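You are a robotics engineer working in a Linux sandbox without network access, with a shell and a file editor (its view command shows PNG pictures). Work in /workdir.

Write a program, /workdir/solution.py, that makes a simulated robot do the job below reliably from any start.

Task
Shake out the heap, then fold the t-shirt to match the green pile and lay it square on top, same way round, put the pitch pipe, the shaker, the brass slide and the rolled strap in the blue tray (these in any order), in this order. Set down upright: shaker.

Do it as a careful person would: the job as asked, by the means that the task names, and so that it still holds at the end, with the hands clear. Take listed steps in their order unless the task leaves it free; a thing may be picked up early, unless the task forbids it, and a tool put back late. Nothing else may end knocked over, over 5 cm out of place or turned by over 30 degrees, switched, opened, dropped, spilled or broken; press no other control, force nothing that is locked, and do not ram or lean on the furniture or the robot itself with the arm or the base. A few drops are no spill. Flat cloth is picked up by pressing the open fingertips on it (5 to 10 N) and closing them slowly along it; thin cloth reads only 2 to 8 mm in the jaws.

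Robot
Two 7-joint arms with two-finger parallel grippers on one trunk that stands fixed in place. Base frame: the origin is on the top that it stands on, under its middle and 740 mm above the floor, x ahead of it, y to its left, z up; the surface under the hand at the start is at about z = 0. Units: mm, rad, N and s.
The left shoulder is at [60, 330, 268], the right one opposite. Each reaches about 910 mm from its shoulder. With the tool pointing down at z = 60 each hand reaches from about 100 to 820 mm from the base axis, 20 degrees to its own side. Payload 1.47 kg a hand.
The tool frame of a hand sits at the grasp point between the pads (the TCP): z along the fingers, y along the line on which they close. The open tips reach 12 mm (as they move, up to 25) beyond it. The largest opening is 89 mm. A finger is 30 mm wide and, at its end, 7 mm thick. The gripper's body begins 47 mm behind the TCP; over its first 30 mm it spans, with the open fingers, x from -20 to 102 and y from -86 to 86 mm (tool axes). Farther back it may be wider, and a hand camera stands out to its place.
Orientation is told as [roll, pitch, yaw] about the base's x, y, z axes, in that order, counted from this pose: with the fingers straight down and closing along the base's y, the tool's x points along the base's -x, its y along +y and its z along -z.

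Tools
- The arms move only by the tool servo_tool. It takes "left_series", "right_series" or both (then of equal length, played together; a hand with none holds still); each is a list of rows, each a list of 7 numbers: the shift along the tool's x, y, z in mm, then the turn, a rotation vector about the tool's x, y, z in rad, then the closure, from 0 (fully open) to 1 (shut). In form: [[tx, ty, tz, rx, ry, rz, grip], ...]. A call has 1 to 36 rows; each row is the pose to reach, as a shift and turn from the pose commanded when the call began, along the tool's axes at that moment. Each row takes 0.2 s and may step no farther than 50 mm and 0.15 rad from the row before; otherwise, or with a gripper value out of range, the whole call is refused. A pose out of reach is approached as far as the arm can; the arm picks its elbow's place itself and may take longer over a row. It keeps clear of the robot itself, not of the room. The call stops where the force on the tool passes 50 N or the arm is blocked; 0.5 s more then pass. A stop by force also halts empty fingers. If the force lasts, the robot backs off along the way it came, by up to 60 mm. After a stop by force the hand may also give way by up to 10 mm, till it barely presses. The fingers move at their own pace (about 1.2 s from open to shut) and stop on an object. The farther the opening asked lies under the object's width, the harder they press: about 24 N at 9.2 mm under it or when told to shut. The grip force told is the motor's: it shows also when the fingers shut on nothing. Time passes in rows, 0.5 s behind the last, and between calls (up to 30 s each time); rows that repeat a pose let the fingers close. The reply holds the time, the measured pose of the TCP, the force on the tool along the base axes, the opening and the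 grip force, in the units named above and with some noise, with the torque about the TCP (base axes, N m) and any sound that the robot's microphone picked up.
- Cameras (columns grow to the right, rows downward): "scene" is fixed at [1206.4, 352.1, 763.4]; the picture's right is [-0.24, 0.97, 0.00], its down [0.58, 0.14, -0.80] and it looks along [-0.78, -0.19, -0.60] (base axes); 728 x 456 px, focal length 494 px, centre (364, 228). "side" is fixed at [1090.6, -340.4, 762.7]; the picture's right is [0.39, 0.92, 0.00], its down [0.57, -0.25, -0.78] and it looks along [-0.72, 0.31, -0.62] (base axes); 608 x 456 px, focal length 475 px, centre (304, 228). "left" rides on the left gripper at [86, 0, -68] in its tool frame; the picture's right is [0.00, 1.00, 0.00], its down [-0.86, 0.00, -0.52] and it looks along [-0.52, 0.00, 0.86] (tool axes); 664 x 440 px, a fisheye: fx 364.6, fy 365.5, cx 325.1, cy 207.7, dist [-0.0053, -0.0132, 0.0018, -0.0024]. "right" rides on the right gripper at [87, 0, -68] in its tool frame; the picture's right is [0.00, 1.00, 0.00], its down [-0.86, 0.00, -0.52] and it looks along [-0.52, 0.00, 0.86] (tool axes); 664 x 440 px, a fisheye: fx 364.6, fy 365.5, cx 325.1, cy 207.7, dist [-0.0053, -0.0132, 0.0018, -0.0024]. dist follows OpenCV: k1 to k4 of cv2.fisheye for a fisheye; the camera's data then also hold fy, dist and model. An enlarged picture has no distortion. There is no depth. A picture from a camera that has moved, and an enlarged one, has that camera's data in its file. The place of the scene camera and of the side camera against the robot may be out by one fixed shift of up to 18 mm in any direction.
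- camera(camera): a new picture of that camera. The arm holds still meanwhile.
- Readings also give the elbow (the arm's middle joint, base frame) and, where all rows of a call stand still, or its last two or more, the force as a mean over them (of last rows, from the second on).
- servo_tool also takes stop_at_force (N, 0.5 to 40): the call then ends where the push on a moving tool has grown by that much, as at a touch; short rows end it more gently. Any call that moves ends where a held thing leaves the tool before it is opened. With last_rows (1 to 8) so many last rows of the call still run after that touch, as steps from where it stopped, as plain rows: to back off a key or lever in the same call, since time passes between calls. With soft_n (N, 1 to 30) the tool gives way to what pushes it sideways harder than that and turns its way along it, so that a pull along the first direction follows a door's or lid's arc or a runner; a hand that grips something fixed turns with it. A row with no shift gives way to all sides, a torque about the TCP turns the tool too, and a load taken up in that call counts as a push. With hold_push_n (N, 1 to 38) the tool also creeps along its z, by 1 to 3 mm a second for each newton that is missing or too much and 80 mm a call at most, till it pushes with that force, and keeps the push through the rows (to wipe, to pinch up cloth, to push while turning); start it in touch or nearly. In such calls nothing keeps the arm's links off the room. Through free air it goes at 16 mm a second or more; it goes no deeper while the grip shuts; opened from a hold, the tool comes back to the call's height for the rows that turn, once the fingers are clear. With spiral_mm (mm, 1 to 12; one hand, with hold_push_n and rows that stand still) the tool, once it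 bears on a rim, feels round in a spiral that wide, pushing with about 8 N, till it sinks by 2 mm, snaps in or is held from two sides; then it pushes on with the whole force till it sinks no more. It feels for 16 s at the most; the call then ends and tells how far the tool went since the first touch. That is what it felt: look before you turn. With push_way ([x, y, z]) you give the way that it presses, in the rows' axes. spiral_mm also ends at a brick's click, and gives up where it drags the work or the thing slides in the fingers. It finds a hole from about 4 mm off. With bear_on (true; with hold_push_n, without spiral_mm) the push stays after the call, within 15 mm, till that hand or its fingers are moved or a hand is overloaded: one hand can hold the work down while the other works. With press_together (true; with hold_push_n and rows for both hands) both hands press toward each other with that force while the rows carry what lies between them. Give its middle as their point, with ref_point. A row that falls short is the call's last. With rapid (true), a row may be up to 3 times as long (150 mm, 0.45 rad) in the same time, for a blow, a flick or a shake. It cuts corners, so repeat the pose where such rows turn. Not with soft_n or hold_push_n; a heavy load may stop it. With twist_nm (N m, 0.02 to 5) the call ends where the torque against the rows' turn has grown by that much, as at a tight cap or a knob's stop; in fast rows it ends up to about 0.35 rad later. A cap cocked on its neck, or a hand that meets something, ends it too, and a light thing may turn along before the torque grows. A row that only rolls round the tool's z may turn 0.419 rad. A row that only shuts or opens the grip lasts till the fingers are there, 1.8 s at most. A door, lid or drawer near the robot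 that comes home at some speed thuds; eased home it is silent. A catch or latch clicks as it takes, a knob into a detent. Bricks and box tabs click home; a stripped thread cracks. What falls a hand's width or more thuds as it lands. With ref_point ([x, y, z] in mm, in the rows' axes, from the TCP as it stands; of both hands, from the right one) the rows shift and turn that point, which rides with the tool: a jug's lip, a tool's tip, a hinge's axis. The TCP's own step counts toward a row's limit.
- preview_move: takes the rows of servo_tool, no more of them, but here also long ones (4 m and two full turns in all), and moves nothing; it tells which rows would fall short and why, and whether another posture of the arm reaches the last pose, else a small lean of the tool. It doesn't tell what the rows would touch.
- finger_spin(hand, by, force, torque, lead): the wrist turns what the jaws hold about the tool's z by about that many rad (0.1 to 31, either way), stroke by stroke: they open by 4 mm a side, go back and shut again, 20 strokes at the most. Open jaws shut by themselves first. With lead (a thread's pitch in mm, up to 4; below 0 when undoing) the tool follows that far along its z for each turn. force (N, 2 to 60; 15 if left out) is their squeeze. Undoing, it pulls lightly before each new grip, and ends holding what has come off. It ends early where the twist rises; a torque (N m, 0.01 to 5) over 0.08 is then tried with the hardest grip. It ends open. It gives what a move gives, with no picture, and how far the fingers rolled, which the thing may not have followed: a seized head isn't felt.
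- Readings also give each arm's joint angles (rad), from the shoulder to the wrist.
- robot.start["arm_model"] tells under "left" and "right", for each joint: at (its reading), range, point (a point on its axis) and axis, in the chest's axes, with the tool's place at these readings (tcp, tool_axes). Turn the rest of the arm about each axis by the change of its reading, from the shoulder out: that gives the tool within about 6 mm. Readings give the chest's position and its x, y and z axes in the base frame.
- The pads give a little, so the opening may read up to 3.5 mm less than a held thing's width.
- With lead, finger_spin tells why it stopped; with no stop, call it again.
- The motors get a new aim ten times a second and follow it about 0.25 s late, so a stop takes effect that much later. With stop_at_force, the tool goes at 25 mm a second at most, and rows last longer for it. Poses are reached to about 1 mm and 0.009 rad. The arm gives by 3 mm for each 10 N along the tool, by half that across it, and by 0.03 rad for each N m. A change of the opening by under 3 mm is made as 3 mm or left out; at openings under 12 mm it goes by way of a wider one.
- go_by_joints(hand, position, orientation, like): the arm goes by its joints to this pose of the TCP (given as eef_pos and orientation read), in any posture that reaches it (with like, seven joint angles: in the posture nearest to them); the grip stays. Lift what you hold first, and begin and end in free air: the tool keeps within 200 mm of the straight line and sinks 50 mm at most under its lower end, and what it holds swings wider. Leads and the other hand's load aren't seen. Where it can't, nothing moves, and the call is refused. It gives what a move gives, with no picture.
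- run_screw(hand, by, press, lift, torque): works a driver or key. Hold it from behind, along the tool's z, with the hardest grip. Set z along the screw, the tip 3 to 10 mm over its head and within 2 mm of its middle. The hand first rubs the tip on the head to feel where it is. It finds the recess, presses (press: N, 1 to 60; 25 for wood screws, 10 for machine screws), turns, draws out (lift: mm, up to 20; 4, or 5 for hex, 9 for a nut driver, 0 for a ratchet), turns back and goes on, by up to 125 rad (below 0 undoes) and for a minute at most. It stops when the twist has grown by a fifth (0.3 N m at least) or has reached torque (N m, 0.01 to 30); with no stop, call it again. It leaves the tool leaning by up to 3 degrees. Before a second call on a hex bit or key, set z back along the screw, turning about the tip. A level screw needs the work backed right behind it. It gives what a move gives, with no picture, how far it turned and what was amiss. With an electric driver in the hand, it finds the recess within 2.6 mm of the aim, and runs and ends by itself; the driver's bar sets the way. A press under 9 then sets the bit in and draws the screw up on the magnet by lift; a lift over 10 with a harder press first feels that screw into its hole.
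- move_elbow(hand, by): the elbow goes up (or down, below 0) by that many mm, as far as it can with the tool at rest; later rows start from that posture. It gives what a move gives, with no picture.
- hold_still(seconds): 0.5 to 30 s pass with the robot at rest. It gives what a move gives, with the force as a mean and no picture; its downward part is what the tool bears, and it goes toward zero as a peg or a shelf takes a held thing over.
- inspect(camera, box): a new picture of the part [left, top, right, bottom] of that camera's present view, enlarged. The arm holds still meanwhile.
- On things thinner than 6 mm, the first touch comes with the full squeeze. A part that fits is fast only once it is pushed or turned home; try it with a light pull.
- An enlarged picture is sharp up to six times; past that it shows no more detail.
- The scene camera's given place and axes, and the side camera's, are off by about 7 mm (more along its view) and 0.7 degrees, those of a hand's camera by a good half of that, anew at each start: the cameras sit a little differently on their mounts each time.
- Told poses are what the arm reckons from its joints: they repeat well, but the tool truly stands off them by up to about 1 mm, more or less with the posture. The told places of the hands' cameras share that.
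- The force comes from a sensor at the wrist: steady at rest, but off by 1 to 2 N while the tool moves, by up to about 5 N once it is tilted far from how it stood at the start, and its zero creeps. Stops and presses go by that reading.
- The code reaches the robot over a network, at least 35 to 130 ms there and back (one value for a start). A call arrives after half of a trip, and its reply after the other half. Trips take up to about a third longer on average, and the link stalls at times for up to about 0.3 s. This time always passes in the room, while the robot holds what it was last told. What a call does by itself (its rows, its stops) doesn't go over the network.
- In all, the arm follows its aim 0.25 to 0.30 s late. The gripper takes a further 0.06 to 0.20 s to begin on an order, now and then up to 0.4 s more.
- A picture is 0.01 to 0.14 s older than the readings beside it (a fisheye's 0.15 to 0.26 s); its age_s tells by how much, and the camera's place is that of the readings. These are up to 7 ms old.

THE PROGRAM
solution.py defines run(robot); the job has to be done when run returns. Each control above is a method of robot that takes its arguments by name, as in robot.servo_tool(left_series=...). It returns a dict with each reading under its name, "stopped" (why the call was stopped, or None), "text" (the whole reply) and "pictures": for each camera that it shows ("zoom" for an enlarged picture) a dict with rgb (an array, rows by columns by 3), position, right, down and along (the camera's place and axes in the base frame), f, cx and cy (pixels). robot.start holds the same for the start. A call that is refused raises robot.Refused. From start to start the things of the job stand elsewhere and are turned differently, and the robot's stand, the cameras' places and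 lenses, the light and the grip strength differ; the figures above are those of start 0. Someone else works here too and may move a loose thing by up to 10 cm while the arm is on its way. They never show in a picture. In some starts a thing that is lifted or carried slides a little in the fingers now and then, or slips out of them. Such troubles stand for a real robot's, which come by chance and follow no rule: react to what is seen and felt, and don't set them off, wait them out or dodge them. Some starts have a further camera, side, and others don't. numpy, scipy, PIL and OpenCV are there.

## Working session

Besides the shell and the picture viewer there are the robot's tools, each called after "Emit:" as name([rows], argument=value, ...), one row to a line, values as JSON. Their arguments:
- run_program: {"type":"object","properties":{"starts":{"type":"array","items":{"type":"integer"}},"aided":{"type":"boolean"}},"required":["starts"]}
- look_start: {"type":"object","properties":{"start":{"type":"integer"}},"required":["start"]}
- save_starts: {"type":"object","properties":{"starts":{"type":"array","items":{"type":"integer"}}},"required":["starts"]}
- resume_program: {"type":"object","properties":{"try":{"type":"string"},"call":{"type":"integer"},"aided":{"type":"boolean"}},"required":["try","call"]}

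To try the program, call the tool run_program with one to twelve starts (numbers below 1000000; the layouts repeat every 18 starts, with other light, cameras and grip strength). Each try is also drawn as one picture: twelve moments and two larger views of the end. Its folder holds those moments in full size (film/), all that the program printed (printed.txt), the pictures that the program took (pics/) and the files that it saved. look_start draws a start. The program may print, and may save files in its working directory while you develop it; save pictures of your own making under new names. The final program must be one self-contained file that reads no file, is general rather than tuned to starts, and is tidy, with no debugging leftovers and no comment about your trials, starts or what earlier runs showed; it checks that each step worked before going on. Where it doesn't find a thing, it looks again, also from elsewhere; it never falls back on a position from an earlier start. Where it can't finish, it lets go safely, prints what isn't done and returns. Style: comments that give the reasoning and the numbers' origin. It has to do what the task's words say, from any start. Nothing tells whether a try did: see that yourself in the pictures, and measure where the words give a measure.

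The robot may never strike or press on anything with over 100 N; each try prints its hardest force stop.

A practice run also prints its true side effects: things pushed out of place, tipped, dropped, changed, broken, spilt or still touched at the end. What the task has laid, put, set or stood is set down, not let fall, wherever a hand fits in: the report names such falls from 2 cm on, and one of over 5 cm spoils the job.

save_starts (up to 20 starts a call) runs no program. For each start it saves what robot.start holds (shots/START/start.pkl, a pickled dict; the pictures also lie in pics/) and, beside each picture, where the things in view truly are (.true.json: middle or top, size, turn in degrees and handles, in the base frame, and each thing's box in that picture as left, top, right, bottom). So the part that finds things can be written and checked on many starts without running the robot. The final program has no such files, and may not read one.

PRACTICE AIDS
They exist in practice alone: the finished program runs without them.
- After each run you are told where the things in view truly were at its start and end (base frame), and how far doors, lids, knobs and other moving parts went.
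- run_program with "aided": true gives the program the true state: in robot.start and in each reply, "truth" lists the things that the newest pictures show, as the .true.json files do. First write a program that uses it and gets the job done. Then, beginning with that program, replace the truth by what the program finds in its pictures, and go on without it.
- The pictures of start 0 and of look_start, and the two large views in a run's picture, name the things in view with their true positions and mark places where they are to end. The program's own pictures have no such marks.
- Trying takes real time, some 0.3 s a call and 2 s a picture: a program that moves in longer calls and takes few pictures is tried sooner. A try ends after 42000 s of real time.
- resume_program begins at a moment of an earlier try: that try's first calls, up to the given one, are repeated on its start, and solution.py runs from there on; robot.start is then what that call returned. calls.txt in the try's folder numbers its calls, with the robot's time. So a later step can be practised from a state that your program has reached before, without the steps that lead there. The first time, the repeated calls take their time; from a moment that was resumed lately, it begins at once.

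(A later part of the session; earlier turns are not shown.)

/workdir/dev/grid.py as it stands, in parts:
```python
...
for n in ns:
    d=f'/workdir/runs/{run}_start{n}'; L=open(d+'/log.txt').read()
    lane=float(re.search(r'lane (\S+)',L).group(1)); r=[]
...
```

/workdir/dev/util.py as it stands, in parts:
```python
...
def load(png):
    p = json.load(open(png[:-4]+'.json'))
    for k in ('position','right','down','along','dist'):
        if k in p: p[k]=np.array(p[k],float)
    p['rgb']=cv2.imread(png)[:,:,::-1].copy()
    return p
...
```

View /workdir/viz/a.jpg

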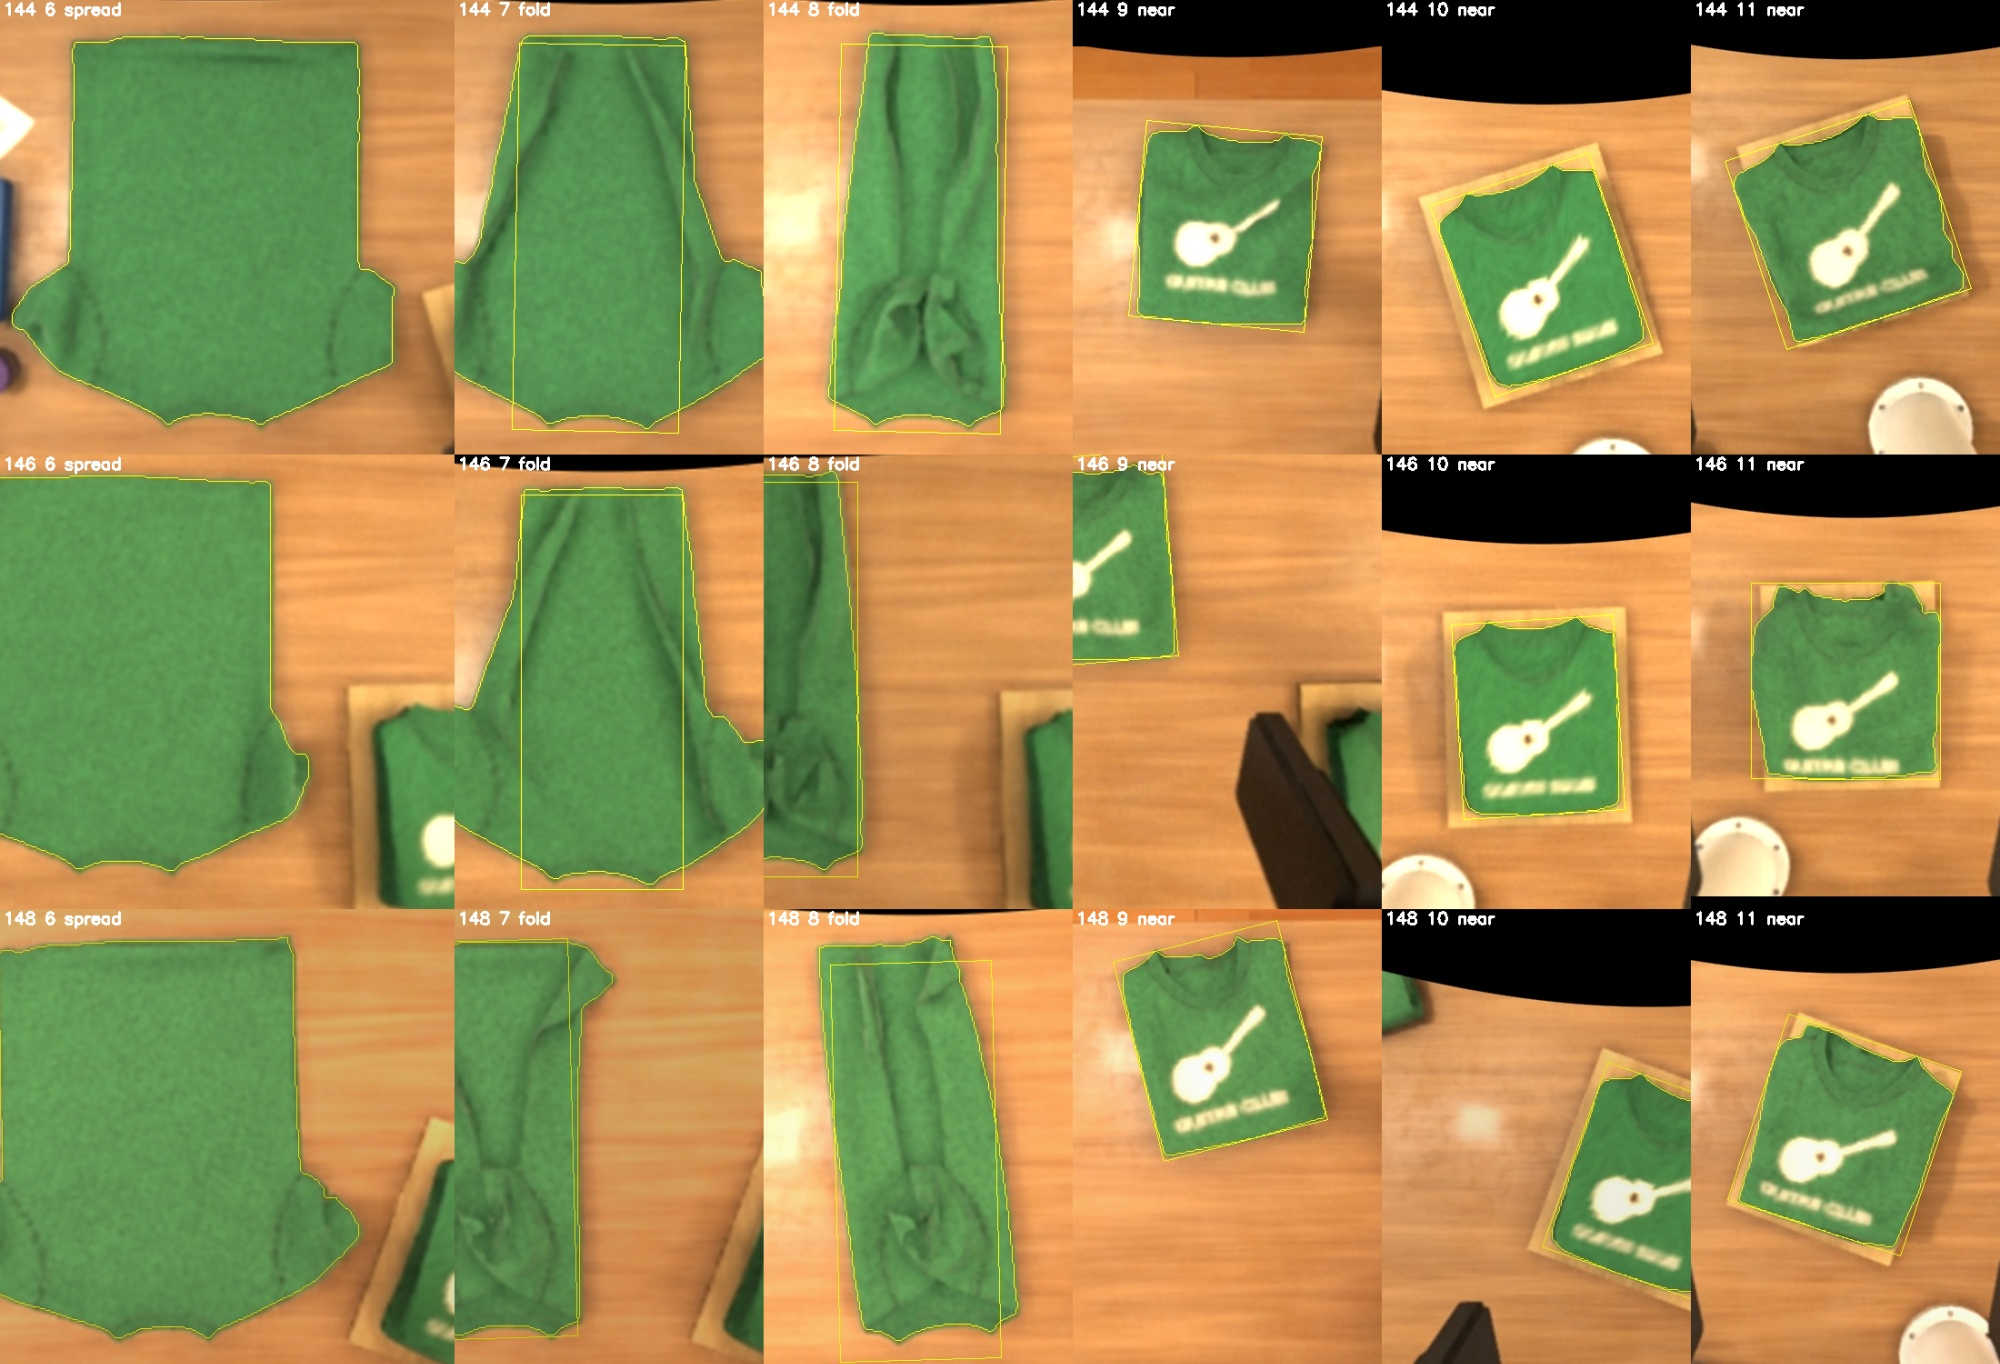

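View /workdir/viz/b.jpg

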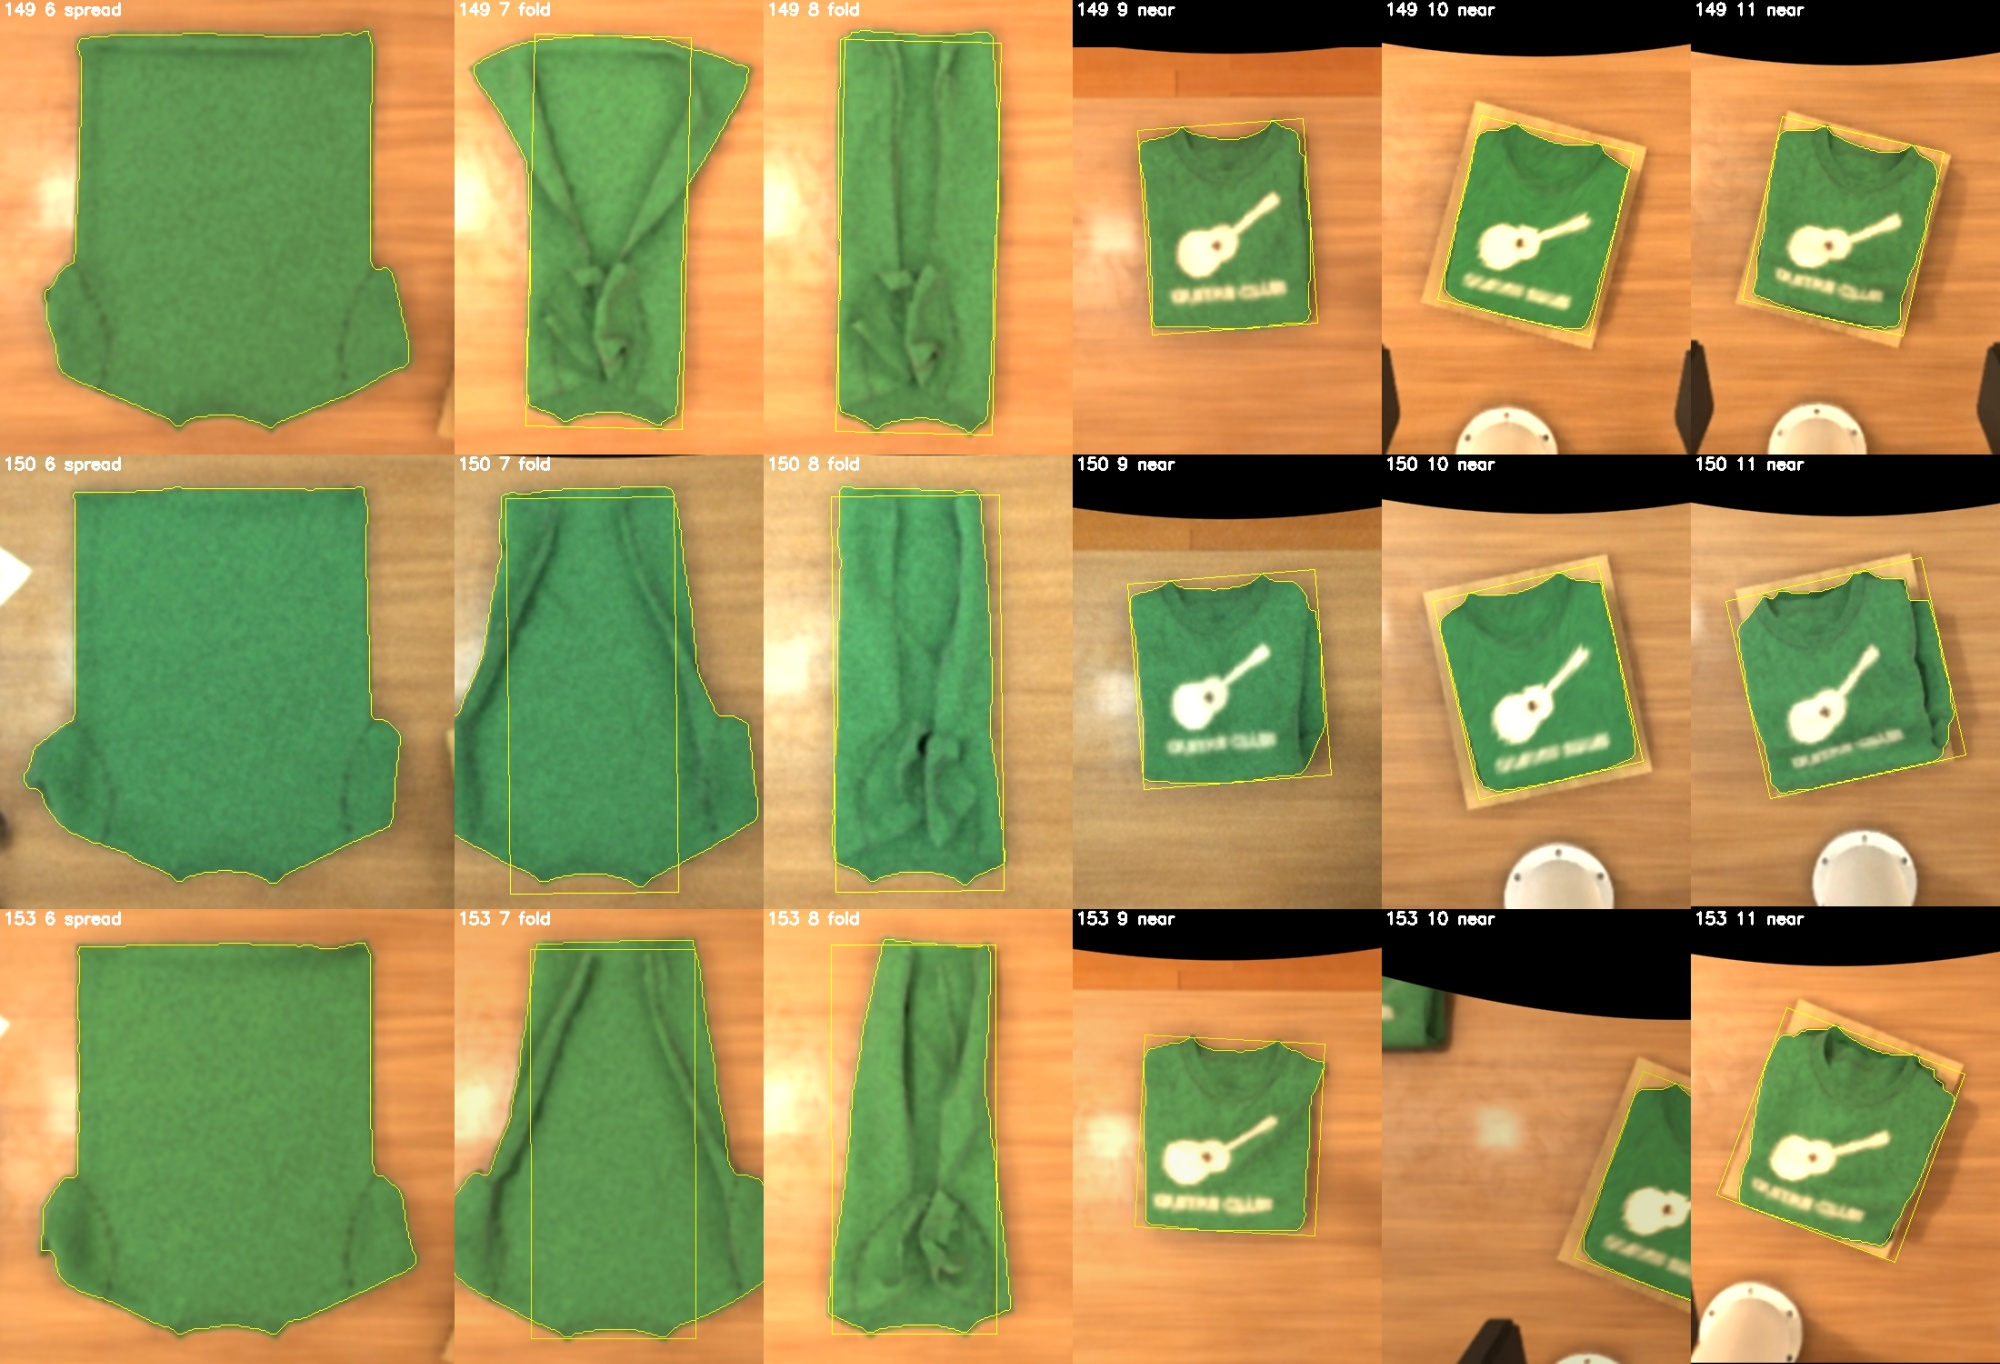

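View /workdir/viz/c.jpg

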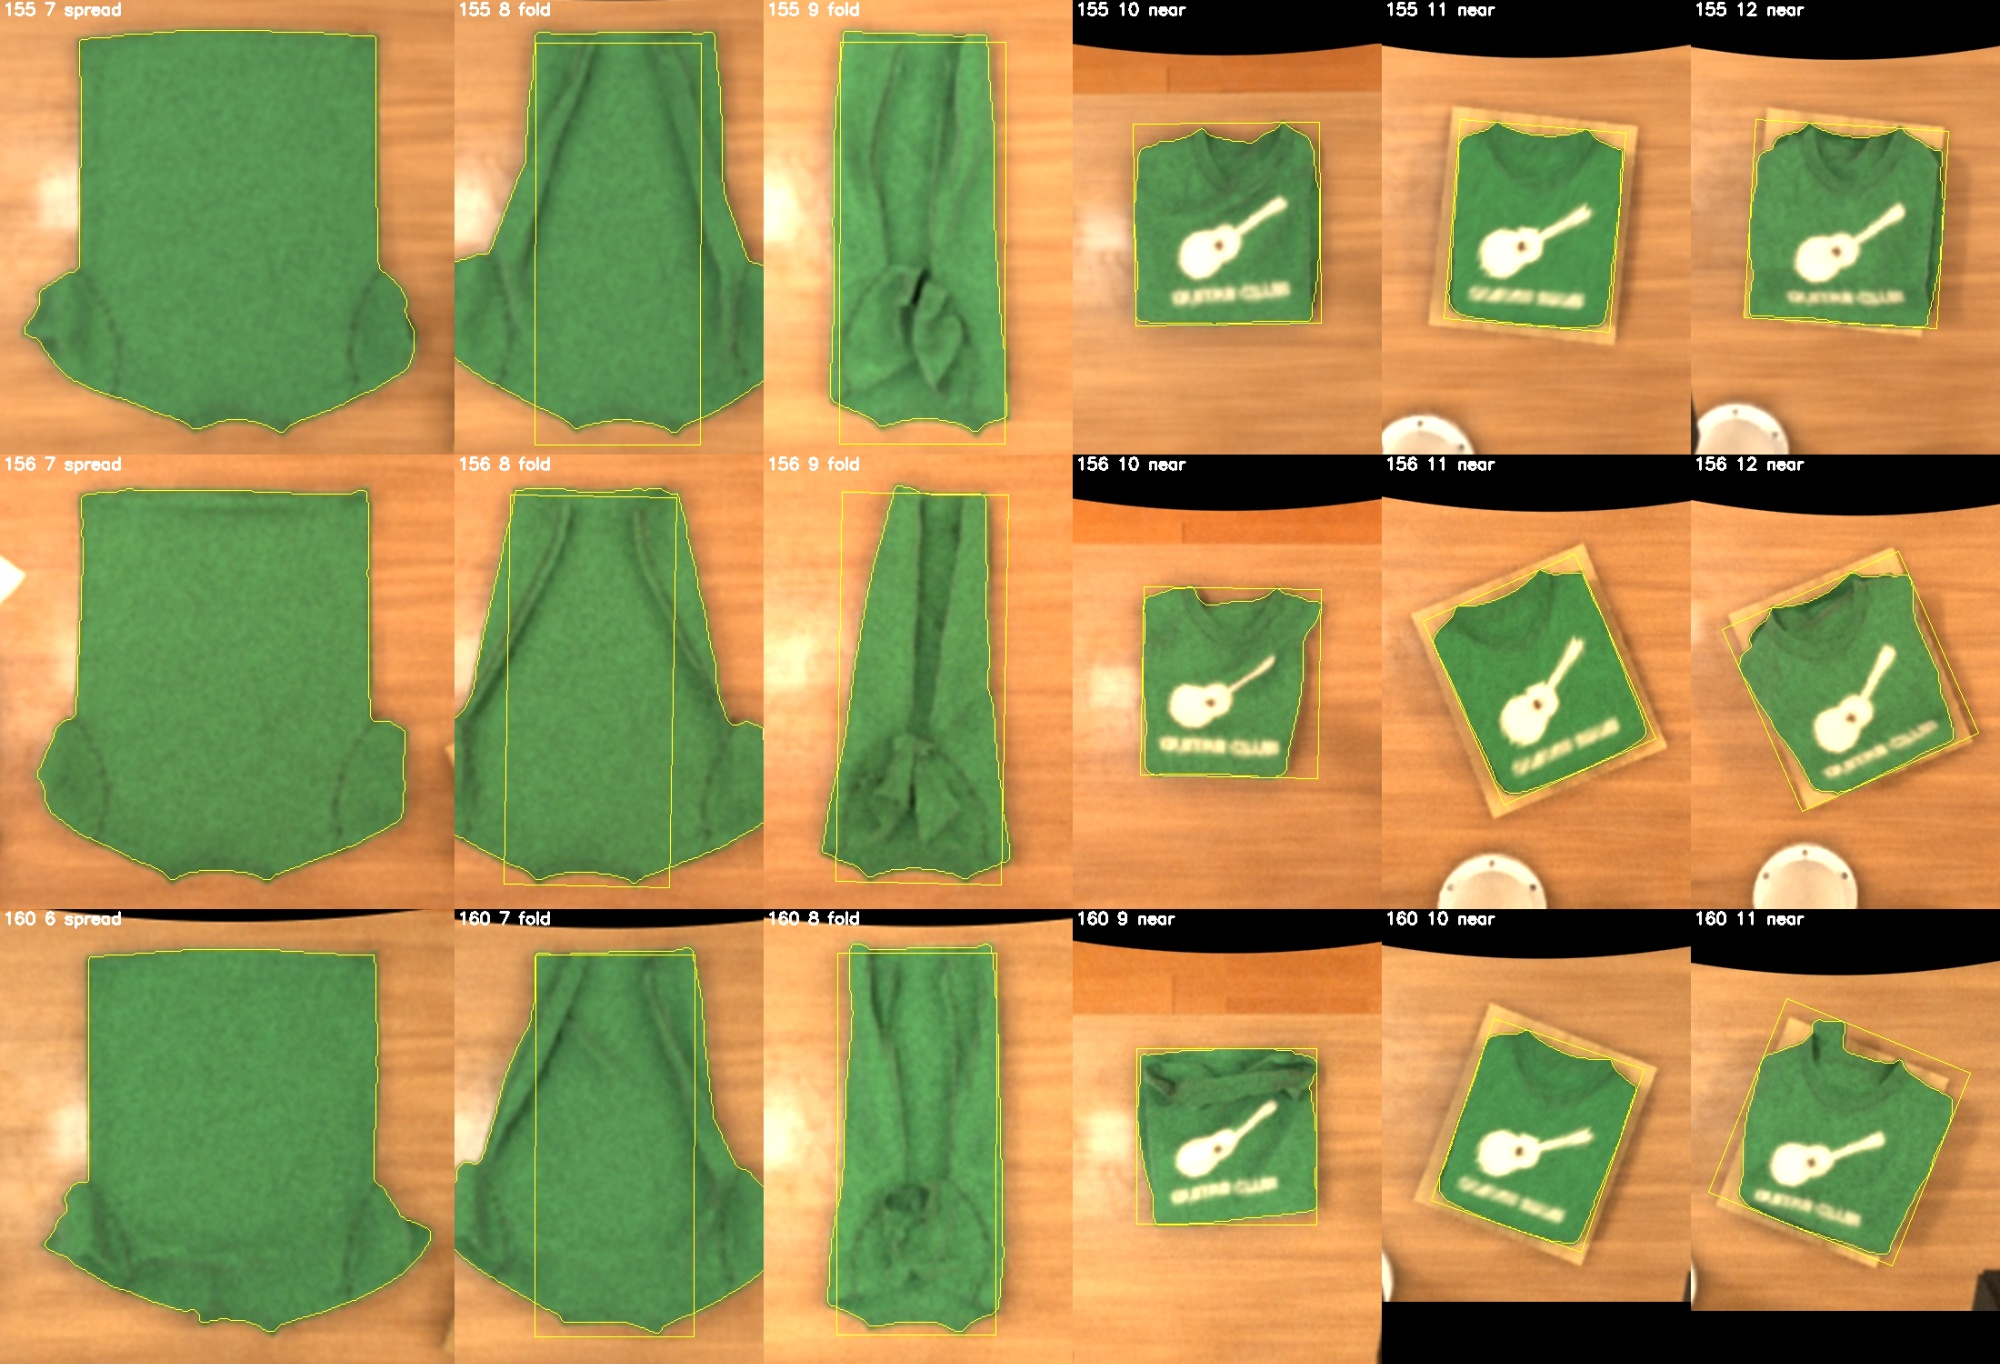

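```bash
cd /workdir && cat > dev/stages.py <<'EOF'
"""usage: stages.py run out starts... : per start a row: spread, folds, packet, laid (cropped at the same scale). env ONLY=regex of sketch names"""
import os,sys,re,glob,cv2,numpy as np
run,out=sys.argv[1],sys.argv[2]
rows=[]
for s in sys.argv[3:]:
    r=run
    if ':' in s: r,s=s.split(':')
    d=f'runs/{r}_start{s}'
    log=open(d+'/log.txt').read().split('\n')
    sk=[]
    for l in log:
        m=re.match(r'SKETCH (\d+) (\w+) \[\s*([-\d.]+)\s+([-\d.]+)\s*\] \((\d+), (\d+)\)',l)
        if m: sk.append((int(m[1]),m[2],float(m[3]),float(m[4]),int(m[5]),int(m[6])))
    sk=[k for k in sk if k[1] not in('things','tips')]
    last=max([i for i,k in enumerate(sk) if k[1]=='spread'],default=0)
    sk=[k for k in sk[last:] if re.search(os.environ.get('ONLY','.'),k[1])]
    ims=[]
    for n,name,x0,y0,h,w in sk:
        im=cv2.imread(f'{d}/k{n:02d}_{name}.jpg')
        f=im.astype(int); g=np.uint8((f[...,1]>f[...,2]*1.1+5)&(f[...,1]>f[...,0]*1.15))
        g=cv2.morphologyEx(g,cv2.MORPH_OPEN,np.ones((7,7)))
        yel=(f[...,0]<130)&(f[...,1]>170)&(f[...,2]>130)&(f[...,1]>f[...,2]-8)&(f[...,1]<f[...,2]+45)
        cs=[c for c in cv2.findContours(g,cv2.RETR_EXTERNAL,cv2.CHAIN_APPROX_NONE)[0] if cv2.contourArea(c)>8000]
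        if not cs: continue
        def score(c):
            m=cv2.drawContours(np.zeros_like(g),[c],-1,1,9)>0
            return (yel&m).sum()
        x,y,cw,ch=cv2.boundingRect(max(cs,key=score)); cy,cx=y+ch//2,x+cw//2
        H=240; W=250 if name in('spread',) else 185 if name=='fold' else 150
        im=cv2.copyMakeBorder(im,H,H,W,W,0)[cy:cy+2*H,cx:cx+2*W]
        im=np.clip(im*(150/max(60,np.median(im[H-40:H+40,W-40:W+40,1]))),0,255).astype(np.uint8)
        cv2.putText(im,f'{s} {n} {name}',(3,16),0,0.6,(255,255,255),2)
        ims.append(im)
    if ims: rows.append(np.hstack(ims))
per=int(os.environ.get('PER',1))
W=max(r.shape[1] for r in rows)
rows=[cv2.copyMakeBorder(r,0,0,0,W-r.shape[1],0) for r in rows]
while len(rows)%per: rows.append(rows[0]*0)
im=np.vstack([np.hstack(rows[i:i+per]) for i in range(0,len(rows),per)])
k=min(1,2000/im.shape[1]); cv2.imwrite(out,cv2.resize(im,None,fx=k,fy=k,interpolation=cv2.INTER_AREA))
EOF
ONLY=fold PER=2 python3 dev/stages.py 014 viz/a.jpg 130 132 136 142 016:148 016:149
for s in 145 147 151; do echo == $s; grep -B7 -A3 FAILED runs/016_start$s/log.txt | cut -c1-330; done; grep -A22 BODY runs/016_start148/log.txt | grep -E "sleeve|hem c" ; grep -E "hem corner" runs/016_start14[89]/log.txt
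```

```text
== 145
  t=105.3 dt=2.2 wall=68 n=4  r:[628.4, 24.2, 105.8] e=1 F[0.1, -0.2, -0.4] w=37.8
  t=107.9 dt=2.6 wall=10 n=9 {'rapid': True} l:[367.7, 40.1, 541.1] e=1 F[-0.3, 0.0, 0.0] w=89.0 r:[331.4, -579.3, 380.1] e=2 F[0.2, 0.1, -0.2] w=89.0
  TRUTH [[658.0, 85.0, 12.0], [654.0, 13.0, 18.0], [357.0, -124.0, 1.0], [360.0, 200.0, 8.0]] [245.0, 41.0, 3.0] 28.0 0.76
SKETCH 7 fold [  60. -850.] (740, 1700) 22:10:12
sleeve 1 [149.02 180.94] 189.2637448771546
  t=110.4 dt=2.5 wall=9 n=6 {'rapid': True} l:[375.6, 220.9, 163.5] e=38 F[0.1, 0.2, 0.0] w=25.6 r:[331.6, -579.1, 379.9] e=2 F[0.1, -0.2, -0.1] w=89.0 left hand out of reach, approached as far as the arm can: row 6 (row 6: the arm would meet the robot's body; short by 38.0 mm and 0.0 rad)
  t=111.2 dt=0.8 wall=3 n=5  l:[375.6, 220.9, 163.4] e=138 F[0.1, 0.1, 0.0] w=25.6 left hand out of reach, approached as far as the arm can: row 1 (row 1: the arm would meet the robot's body; short by 36.0 mm and 0.0 rad)
FAILED a move fell short
  t=114.2 dt=3.0 wall=10 n=4  l:[375.1, 220.4, 232.9] e=1 F[0.1, 0.4, -0.1] w=37.8 r:[331.7, -579.5, 450.0] e=2 F[0.2, 0.1, -0.1] w=38.4
  t=115.9 dt=1.7 wall=6 n=5 {'rapid': True} l:[307.1, 396.3, 355.3] e=1 F[-0.3, 0.0, 0.1] w=88.3 r:[331.7, -579.8, 380.0] e=2 F[0.2, 0.0, -0.1] w=89.0
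  TRUTH [[658.0, 85.0, 12.0], [654.0, 13.0, 18.0], [357.0, -124.0, 1.0], [360.0, 200.0, 8.0]] [245.0, 41.0, 3.0] 28.0 0.76
== 147
  t=35.5 dt=0.8 wall=39 n=1  l:[574.9, -156.7, 29.8] e=4 F[-0.5, -0.3, 0.6] w=26.0
  t=36.4 dt=0.9 wall=40 n=1  l:[574.9, -156.8, 29.4] e=5 F[-1.2, 0.1, 2.1] w=26.0
  t=42.0 dt=5.6 wall=374 n=1  l:[574.3, -156.6, 29.1] e=4 F[-1.2, -0.5, 2.1] w=3.2 r:[673.7, -347.7, 27.0] e=2 F[0.2, 0.8, 2.2] w=2.4
  t=46.2 dt=4.2 wall=158 n=16  l:[520.1, 317.8, 431.7] e=2 F[-0.4, -0.7, -0.4] w=2.7 r:[518.9, -83.6, 430.2] e=1 F[0.1, 0.4, -0.4] w=2.4
  t=49.4 dt=3.2 wall=103 n=15 {'stop_at_force': 2.5} l:[520.1, 371.0, 431.4] e=20 F[-0.3, 0.1, -0.1] w=1.5 r:[518.7, -136.1, 430.1] e=23 F[0.0, -0.1, -0.1] w=2.4 stopped in row 13 (left hand): the force on the tool changed by as much as was asked; the commanded pose now lies on the row's line, as far along as the tool got
  t=51.9 dt=2.5 wall=125 n=5 {'rapid': True} l:[520.1, 366.5, 429.9] e=1 F[-0.1, -0.2, 0.0] w=0.0 r:[519.9, -133.6, 429.4] e=1 F[0.1, 0.0, -0.2] w=2.4
  t=56.4 dt=4.5 wall=308 n=15  l:[339.8, 300.7, 48.2] e=1 F[-0.4, 0.0, 0.2] w=0.0 r:[339.6, -68.4, 48.2] e=1 F[0.4, 0.0, 0.1] w=2.4
FAILED the cloth slipped out of the fingers
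  t=58.7 dt=2.3 wall=107 n=4  l:[339.6, 301.1, 118.2] e=1 F[0.0, -0.4, -0.2] w=38.1 r:[339.9, -68.3, 118.5] e=1 F[0.1, 0.2, 0.0] w=38.4
  t=61.8 dt=3.1 wall=13 n=8 {'rapid': True} l:[359.9, 476.8, 355.6] e=1 F[-0.1, -0.2, 0.0] w=88.7 r:[328.1, -579.6, 380.1] e=2 F[0.0, 0.3, 0.2] w=88.4
  TRUTH [[504.0, -218.0, 2.0], [535.0, -46.0, 23.0], [333.0, -77.0, 5.0], [480.0, -73.0, 5.0]] [567.0, -117.0, 50.0] 63.0 0.26
== 151
  t=30.6 dt=1.5 wall=23 n=4  l:[502.3, 28.6, 29.0] e=1 F[-0.2, 0.2, 1.0] w=25.6 r:[604.8, -159.2, 27.8] e=3 F[-0.6, 0.0, 3.8] w=26.0
  t=31.4 dt=0.8 wall=30 n=1  l:[502.2, 28.7, 28.8] e=1 F[-0.6, 0.6, 2.6] w=25.6
  t=37.0 dt=5.6 wall=327 n=1  l:[502.5, 28.7, 28.5] e=1 F[-0.7, 0.8, 4.6] w=3.6 r:[604.4, -159.3, 27.5] e=3 F[0.4, 0.5, 2.2] w=2.0
  t=40.4 dt=3.4 wall=169 n=14  l:[519.5, 370.2, 429.8] e=1 F[-0.1, -0.2, -0.7] w=3.2 r:[518.9, -30.7, 430.0] e=1 F[0.4, 0.3, -0.2] w=2.0
  t=43.4 dt=3.0 wall=91 n=15 {'stop_at_force': 2.5} l:[520.0, 420.4, 429.8] e=25 F[0.0, -0.1, -0.1] w=0.0 r:[518.5, -79.4, 430.9] e=26 F[0.0, -0.6, -1.0] w=2.0 stopped in row 12 (left hand): the force on the tool changed by as much as was asked; the commanded pose now lies on the row's line, as far along as the tool got
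  t=45.1 dt=1.7 wall=53 n=5 {'rapid': True} l:[519.7, 415.3, 430.2] e=1 F[-0.1, -0.1, 0.3] w=0.0 r:[519.3, -75.8, 430.9] e=1 F[0.4, -0.2, -0.7] w=2.0
  t=49.1 dt=4.0 wall=202 n=15  l:[312.9, 450.7, 47.6] e=0 F[-0.2, 0.0, 0.0] w=0.0 r:[311.1, 81.3, 49.3] e=2 F[-0.1, -0.3, -0.3] w=2.0
FAILED the cloth slipped out of the fingers
  t=51.1 dt=2.0 wall=81 n=4  l:[313.1, 450.5, 118.0] e=0 F[0.2, -0.1, 0.3] w=38.0 r:[311.4, 81.4, 119.2] e=2 F[0.2, -0.4, -0.6] w=38.0
  t=53.7 dt=2.6 wall=16 n=9 {'rapid': True} l:[289.4, 635.7, 356.0] e=0 F[0.1, 0.0, -0.1] w=88.8 r:[330.4, -580.0, 379.1] e=1 F[0.2, -0.4, -0.1] w=88.8
  TRUTH [[549.0, -136.0, 2.0], [481.0, 16.0, 1.0], [318.0, 67.0, 11.0], [489.0, -31.0, 6.0]] [541.0, 3.0, 51.0] 59.0 0.29
sleeve 1 [123.74 216.85] 216.845208500375
sleeve -1 [ 120.84 -213.77] 213.77306152953804
hem corner 1 -43.35331225472311 141.00518505974694
hem corner -1 -40.56729877513203 -136.10063823285523
runs/016_start148/log.txt:hem corner 1 -43.35331225472311 141.00518505974694
runs/016_start148/log.txt:hem corner -1 -40.56729877513203 -136.10063823285523
runs/016_start149/log.txt:hem corner 1 -37.62030834549867 152.0402332027709
runs/016_start149/log.txt:hem corner -1 -32.207687894717765 -149.2123180249592
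```

View /workdir/viz/a.jpg

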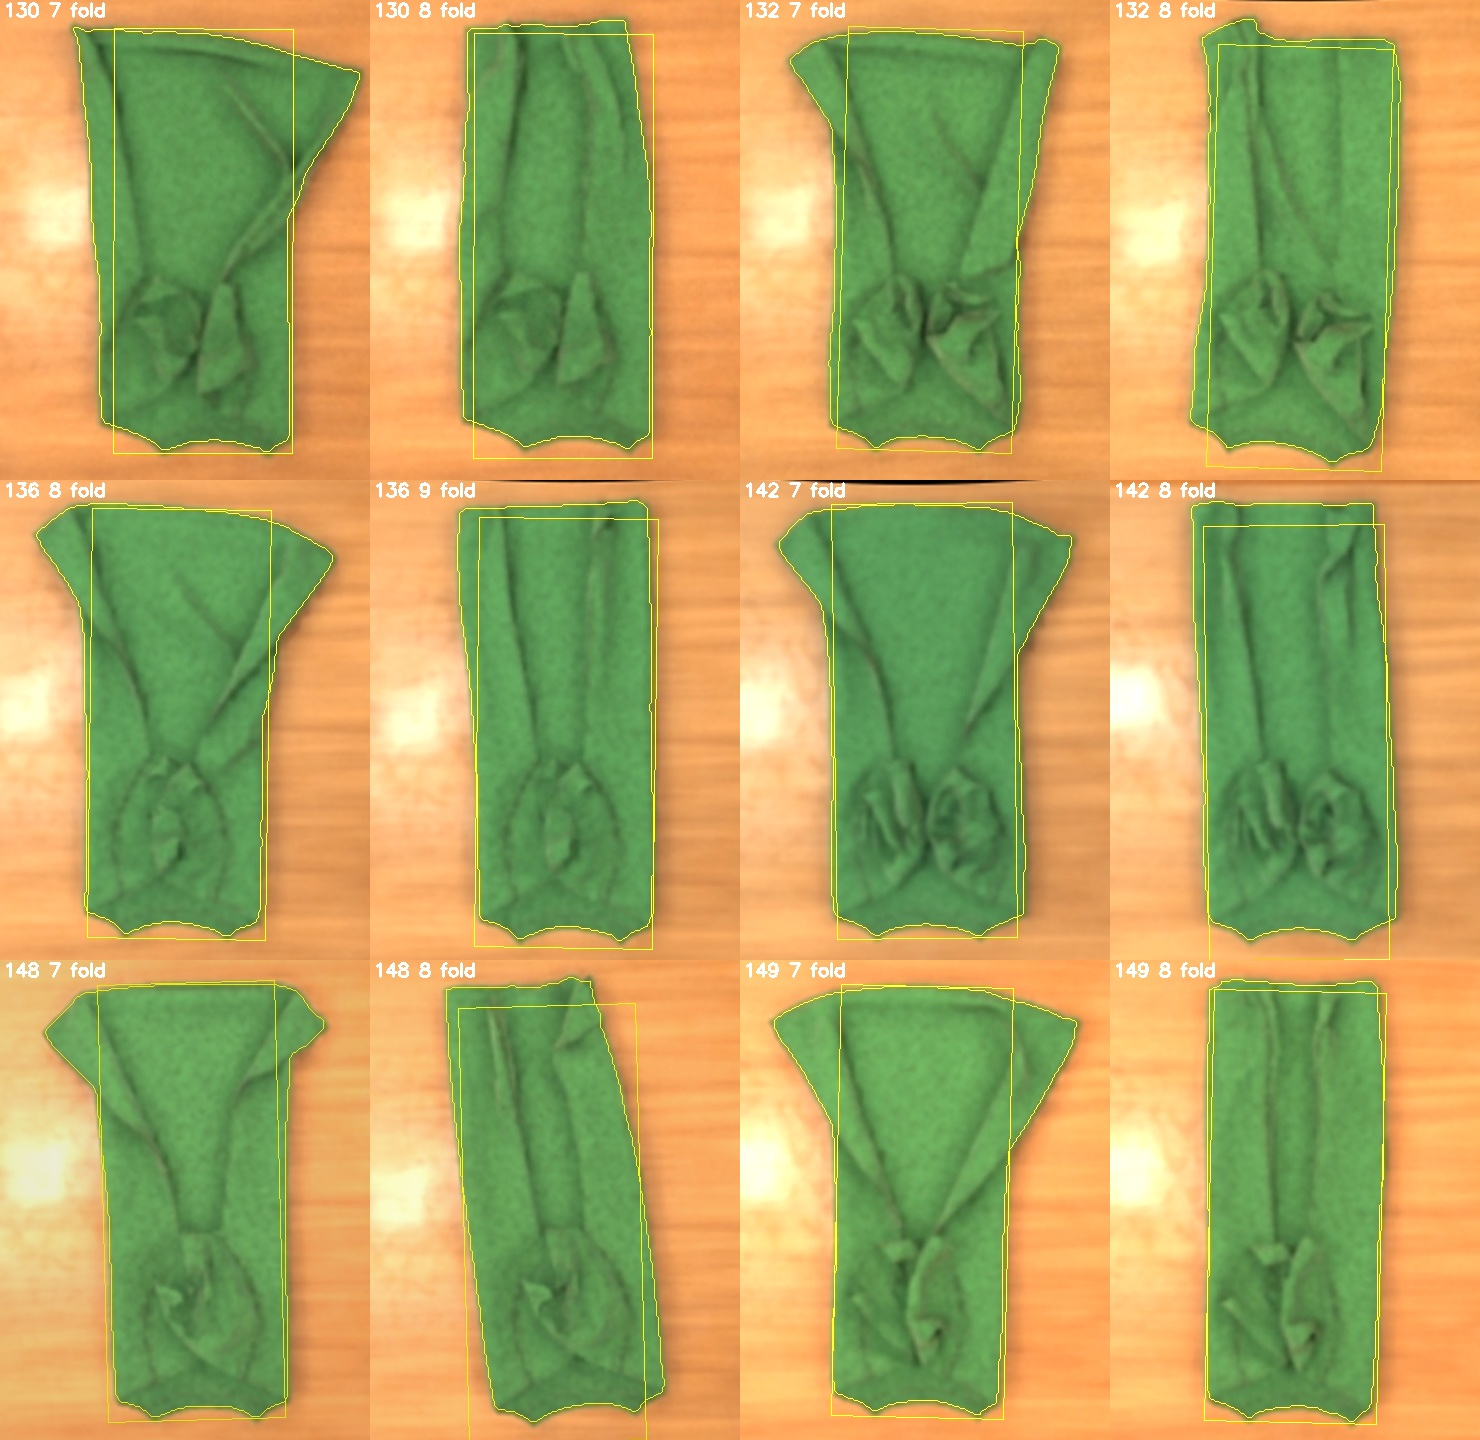

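```bash
cd /workdir && python3 - <<'EOF'
import json,glob
for n in (3,):
    seen={}
    for f in glob.glob(f'shots/{n}/pics/*.true.json'):
        for t in json.load(open(f))['things']:
            if 'shirt' in t['name'] or 'shaker' in t['name']: seen[(t['name'],tuple(t.get('centre',())))]=t
    for t in seen.values(): print(t)
EOF
for s in 144 145 146 148 149 150 153 155 156 160; do echo == $s; awk '/SPREAD/{c++} c>=1' runs/016_start$s/log.txt | grep -B2 -A1 "'stop_at_force': 2.5" | sed -E 's/stopped in row ([0-9]+) \((.).*/stop \1 \2/; s/dt=[0-9.]+ wall=[0-9]+//; s/\[[-0-9., ]+\] e=[0-9]+//g' | cut -c1-140; done; grep -A12 "LEFT OUT" runs/016_start151/log.txt | head -3; grep -B12 "LEFT OUT" runs/016_start151/log.txt | grep -E "see|err" | cut -c1-250
```

```text
{'name': 'green t-shirt', 'centre': [639.0, -255.0, 34.0], 'corners': [[623.0, -364.0, 9.0], [739.0, -284.0, 2.0], [568.0, -148.0, 6.0], [532.0, -230.0, 13.0]], 'top_z': 120.0, 'own_corners': [[570.0, -251.0, 2.0], [625.0, -255.0, 1.0], [662.0, -350.0, 1.0], [584.0, -170.0, 5.0]], 'lies_open': 0.21, 'neck': [730.0, -265.0, 2.0], 'box': [-43, 301, 20, 385]}
{'name': 'shaker', 'centre': [228.0, 420.0, 26.0], 'size': [36.0, 36.0, 52.0], 'yaw': -106.0, 'tilt': 0, 'foot_top_z': [0.0, 52.0], 'box': [84, 202, 121, 244]}
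{'name': 'folded green t-shirt', 'centre': [363.0, -249.0, 39.0], 'size': [189.0, 229.0, 21.0], 'yaw': -85.0, 'tilt': 0, 'foot_top_z': [29.0, 50.0], 'box': [-41, 285, -32, 300]}
{'name': 'folded green t-shirt', 'centre': [363.0, -243.0, 18.0], 'size': [189.0, 229.0, 21.0], 'yaw': -87.0, 'tilt': 0, 'foot_top_z': [6.0, 30.0], 'box': [-38, 271, -28, 294]}
{'name': 'shirt board', 'centre': [360.0, -246.0, 4.0], 'size': [220.0, 260.0, 8.0], 'yaw': -86.0, 'tilt': 0, 'foot_top_z': [0.0, 8.0], 'box': [-62, 210, -14, 301]}
== 144
  t=35.9  n=1  l: F[-1.5, -0.6, 4.4] w=2.1 r: F[0.2, 0.9, 3.9] w=2.1
  t=40.9  n=18  l: F[-0.3, -0.6, -0.4] w=2.1 r: F[0.3, 0.4, -0.1] w=1.6
  t=44.2  n=15 {'stop_at_force': 2.5} l: F[0.2, -2.3, -0.4] w=2.1 r: F[0.1, 2.5, -0.2] w=1.6 stop 13 r
  t=45.8  n=5 {'rapid': True} l: F[-0.2, -1.9, -0.3] w=2.1 r: F[0.4, 2.0, -0.5] w=1.6
== 145
  t=42.8  n=1  l: F[0.3, 0.1, 2.5] w=3.2 r: F[-0.4, 0.8, 3.5] w=1.9
  t=46.6  n=16  l: F[0.0, -0.5, -0.5] w=3.2 r: F[0.2, 0.4, -0.8] w=1.9
  t=48.5  n=15 {'stop_at_force': 2.5} l: F[-0.1, -0.2, -0.4] w=2.6 r: F[0.1, 0.0, -0.4] w=1.9 stop 7 r
  t=50.3  n=5 {'rapid': True} l: F[0.0, -0.1, -0.2] w=2.6 r: F[0.1, 0.1, -0.7] w=1.9
== 146
  t=37.4  n=1  l: F[0.1, -1.2, 3.0] w=2.5 r: F[-0.1, 0.2, 3.7] w=1.9
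  t=41.9  n=15  l: F[0.3, -0.8, -0.1] w=1.9 r: F[0.6, 0.6, 0.0] w=1.6
  t=45.1  n=15 {'stop_at_force': 2.5} l: F[0.1, -2.9, -0.1] w=1.9 r: F[0.1, 2.6, -0.5] w=1.6 stop 13 r
  t=46.7  n=5 {'rapid': True} l: F[0.1, -2.1, -0.5] w=1.9 r: F[-0.2, 1.9, -0.1] w=1.6
== 148
  t=44.5  n=1  l: F[0.3, 0.0, 2.6] w=4.1 r: F[-0.5, 1.0, 3.5] w=2.2
  t=49.5  n=17  l: F[0.2, -0.6, -0.4] w=3.0 r: F[-0.3, 0.4, -0.3] w=2.2
  t=51.3  n=15 {'stop_at_force': 2.5} l: F[0.3, -2.9, -0.3] w=3.0 r: F[-0.2, 2.6, -0.3] w=2.2 stop 6 r
  t=53.0  n=5 {'rapid': True} l: F[-0.1, -2.2, -0.3] w=3.0 r: F[-0.4, 1.6, -0.6] w=2.2
== 149
  t=41.9  n=1  l: F[-0.9, -1.4, 3.3] w=2.5 r: F[-0.8, 0.9, 3.8] w=3.1
  t=46.5  n=16  l: F[0.0, -0.4, -0.5] w=2.5 r: F[-0.2, 0.5, -0.4] w=2.8
  t=48.2  n=15 {'stop_at_force': 2.5} l: F[0.1, -2.2, -0.4] w=2.5 r: F[-0.4, 2.2, -0.3] w=2.8 stop 6 l
  t=49.8  n=5 {'rapid': True} l: F[0.4, -1.2, -0.5] w=2.5 r: F[-0.3, 1.2, -0.7] w=2.8
== 150
  t=43.1  n=1  l: F[1.1, 2.2, 3.0] w=2.0 r: F[0.0, 0.7, 2.7] w=2.0
  t=47.2  n=17  l: F[0.3, -0.2, -0.4] w=2.0 r: F[0.4, 0.0, -0.8] w=1.6
  t=50.6  n=15 {'stop_at_force': 2.5} l: F[0.5, -2.4, -0.4] w=2.0 r: F[0.2, 2.7, -0.6] w=1.6 stop 14 r
  t=52.1  n=5 {'rapid': True} l: F[0.5, -1.6, -0.5] w=2.0 r: F[0.3, 1.8, -0.4] w=1.6
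== 153
  t=37.9  n=1  l: F[-0.5, 0.5, 3.7] w=2.1 r: F[0.3, 0.8, 4.4] w=2.1
  t=41.8  n=15  l: F[-0.1, 0.1, -0.2] w=2.1 r: F[-0.1, 0.1, -0.1] w=2.1
  t=45.1  n=15 {'stop_at_force': 2.5} l: F[0.1, -2.2, -0.4] w=2.1 r: F[0.1, 2.3, -0.1] w=2.1 stop 14 r
  t=46.7  n=5 {'rapid': True} l: F[0.2, -1.9, -0.3] w=2.1 r: F[-0.1, 1.4, -0.5] w=2.1
== 155
  t=49.4  n=1  l: F[1.1, -1.7, 3.1] w=3.2 r: F[-0.6, 0.4, 3.7] w=2.0
  t=53.8  n=14  l: F[-0.5, -1.0, -0.3] w=2.7 r: F[0.1, 0.8, -0.7] w=2.0
  t=55.6  n=15 {'stop_at_force': 2.5} l: F[0.1, -2.3, -0.7] w=2.7 r: F[-0.5, 2.1, -0.2] w=2.0 stop 6 r
  t=57.2  n=5 {'rapid': True} l: F[0.1, -2.0, -0.7] w=2.7 r: F[-0.3, 1.2, -0.5] w=2.0
== 156
  t=53.4  n=1  l: F[-0.8, 0.3, 3.4] w=3.2 r: F[-0.3, -0.1, 2.7] w=2.8
  t=59.8  n=29  l: F[0.0, -0.8, -0.2] w=3.2 r: F[0.0, 1.0, -1.0] w=2.4
  t=61.4  n=15 {'stop_at_force': 2.5} l: F[-0.3, -2.7, 0.0] w=3.2 r: F[0.2, 2.0, -0.1] w=2.4 stop 5 r
  t=63.0  n=5 {'rapid': True} l: F[-0.1, -1.7, 0.1] w=3.2 r: F[0.0, 2.2, -0.6] w=2.4
== 160
  t=39.6  n=1  l: F[1.0, -0.3, 2.0] w=3.2 r: F[-0.1, 2.1, 6.1] w=2.9
  t=43.4  n=16  l: F[0.0, -0.5, -0.7] w=2.4 r: F[-0.5, 0.8, 0.1] w=2.9
  t=46.2  n=15 {'stop_at_force': 2.5} l: F[-0.3, -2.5, -0.6] w=2.4 r: F[0.1, 3.0, -0.2] w=2.9 stop 11 r
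  t=47.8  n=5 {'rapid': True} l: F[-0.2, -1.7, -0.4] w=2.4 r: F[0.0, 2.3, 0.1] w=2.9
LEFT OUT [Kind(name='shaker', colour='yellow', diameter=36, height=52, face=None, slot=(-36, -37))]
  t=135.5 dt=1.4 wall=6 n=3 {'rapid': True} l:[329.3, 580.9, 380.2] e=1 F[-0.1, -0.1, 0.8] w=88.8 r:[330.1, -580.1, 378.9] e=1 F[0.5, -0.6, 0.0] w=88.8
   err ('brass', array([ 1.19, -2.31]), 0) ('pitch', array([ 1.73, -2.64]), 0)
   see ('rolle', 2.0, [359.0, 707.0], None)
   err ('rolle', array([0.19, 1.01]), 0)
   see ('rolle', 0.6, [362.0, 705.0], None)
   err ('rolle', array([ 3.3 , -0.59]), 0)
```

```bash
cd /workdir && cat > /tmp/v.py <<'EOF'
import cv2,numpy as np,glob,re
ims=[]
for s in (144,146,150,153,145,147,151,148,149,155,156,160):
    f=sorted(glob.glob(f'/workdir/runs/016_start{s}/k*_tips.jpg'))[0]
    im=cv2.imread(f); r,c=np.nonzero((im[...,2]>200)&(im[...,1]<60)&(im[...,0]<60)&(np.arange(im.shape[0])[:,None]<400))
    g=(im[...,1].astype(int)>im[...,2].astype(int)+15); gd=cv2.dilate(np.uint8(g),np.ones((15,15)))>0; k=gd[r,c]; r,c=r[k],c[k]
    cy,cx=int((r.min()+r.max())/2),int((c.min()+c.max())/2)
    im=cv2.copyMakeBorder(im,200,200,200,200,0)[cy+200-130:cy+200+110,cx+200-140:cx+200+140]
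    im=cv2.resize(np.clip(im*(150/max(60,np.median(im[90:150,110:170,1]))),0,255).astype(np.uint8),None,fx=1.6,fy=1.6,interpolation=cv2.INTER_CUBIC)
    cv2.putText(im,str(s),(3,20),0,0.7,(255,255,255),2); ims.append(im)
cv2.imwrite('/workdir/viz/a.jpg',np.vstack([np.hstack(ims[i:i+4]) for i in (0,4,8)]))
EOF
python3 /tmp/v.py; sed -n 1,3p runs/016_start145/calls.txt; ls runs/016_start145
```

```text
1 3.4 s servo_tool
2 5.8 s servo_tool
3 5.8 s camera
calls.txt
film
film.png
k01_things.jpg
k02_things.jpg
k03_near.jpg
k04_tips.jpg
k05_spread.jpg
k06_spread.jpg
k07_fold.jpg
k08_things.jpg
k09_things.jpg
k10_things.jpg
k11_things.jpg
k12_things.jpg
k13_things.jpg
k14_things.jpg
k15_things.jpg
k16_things.jpg
log.txt
pics
printed.txt
solution.py
```

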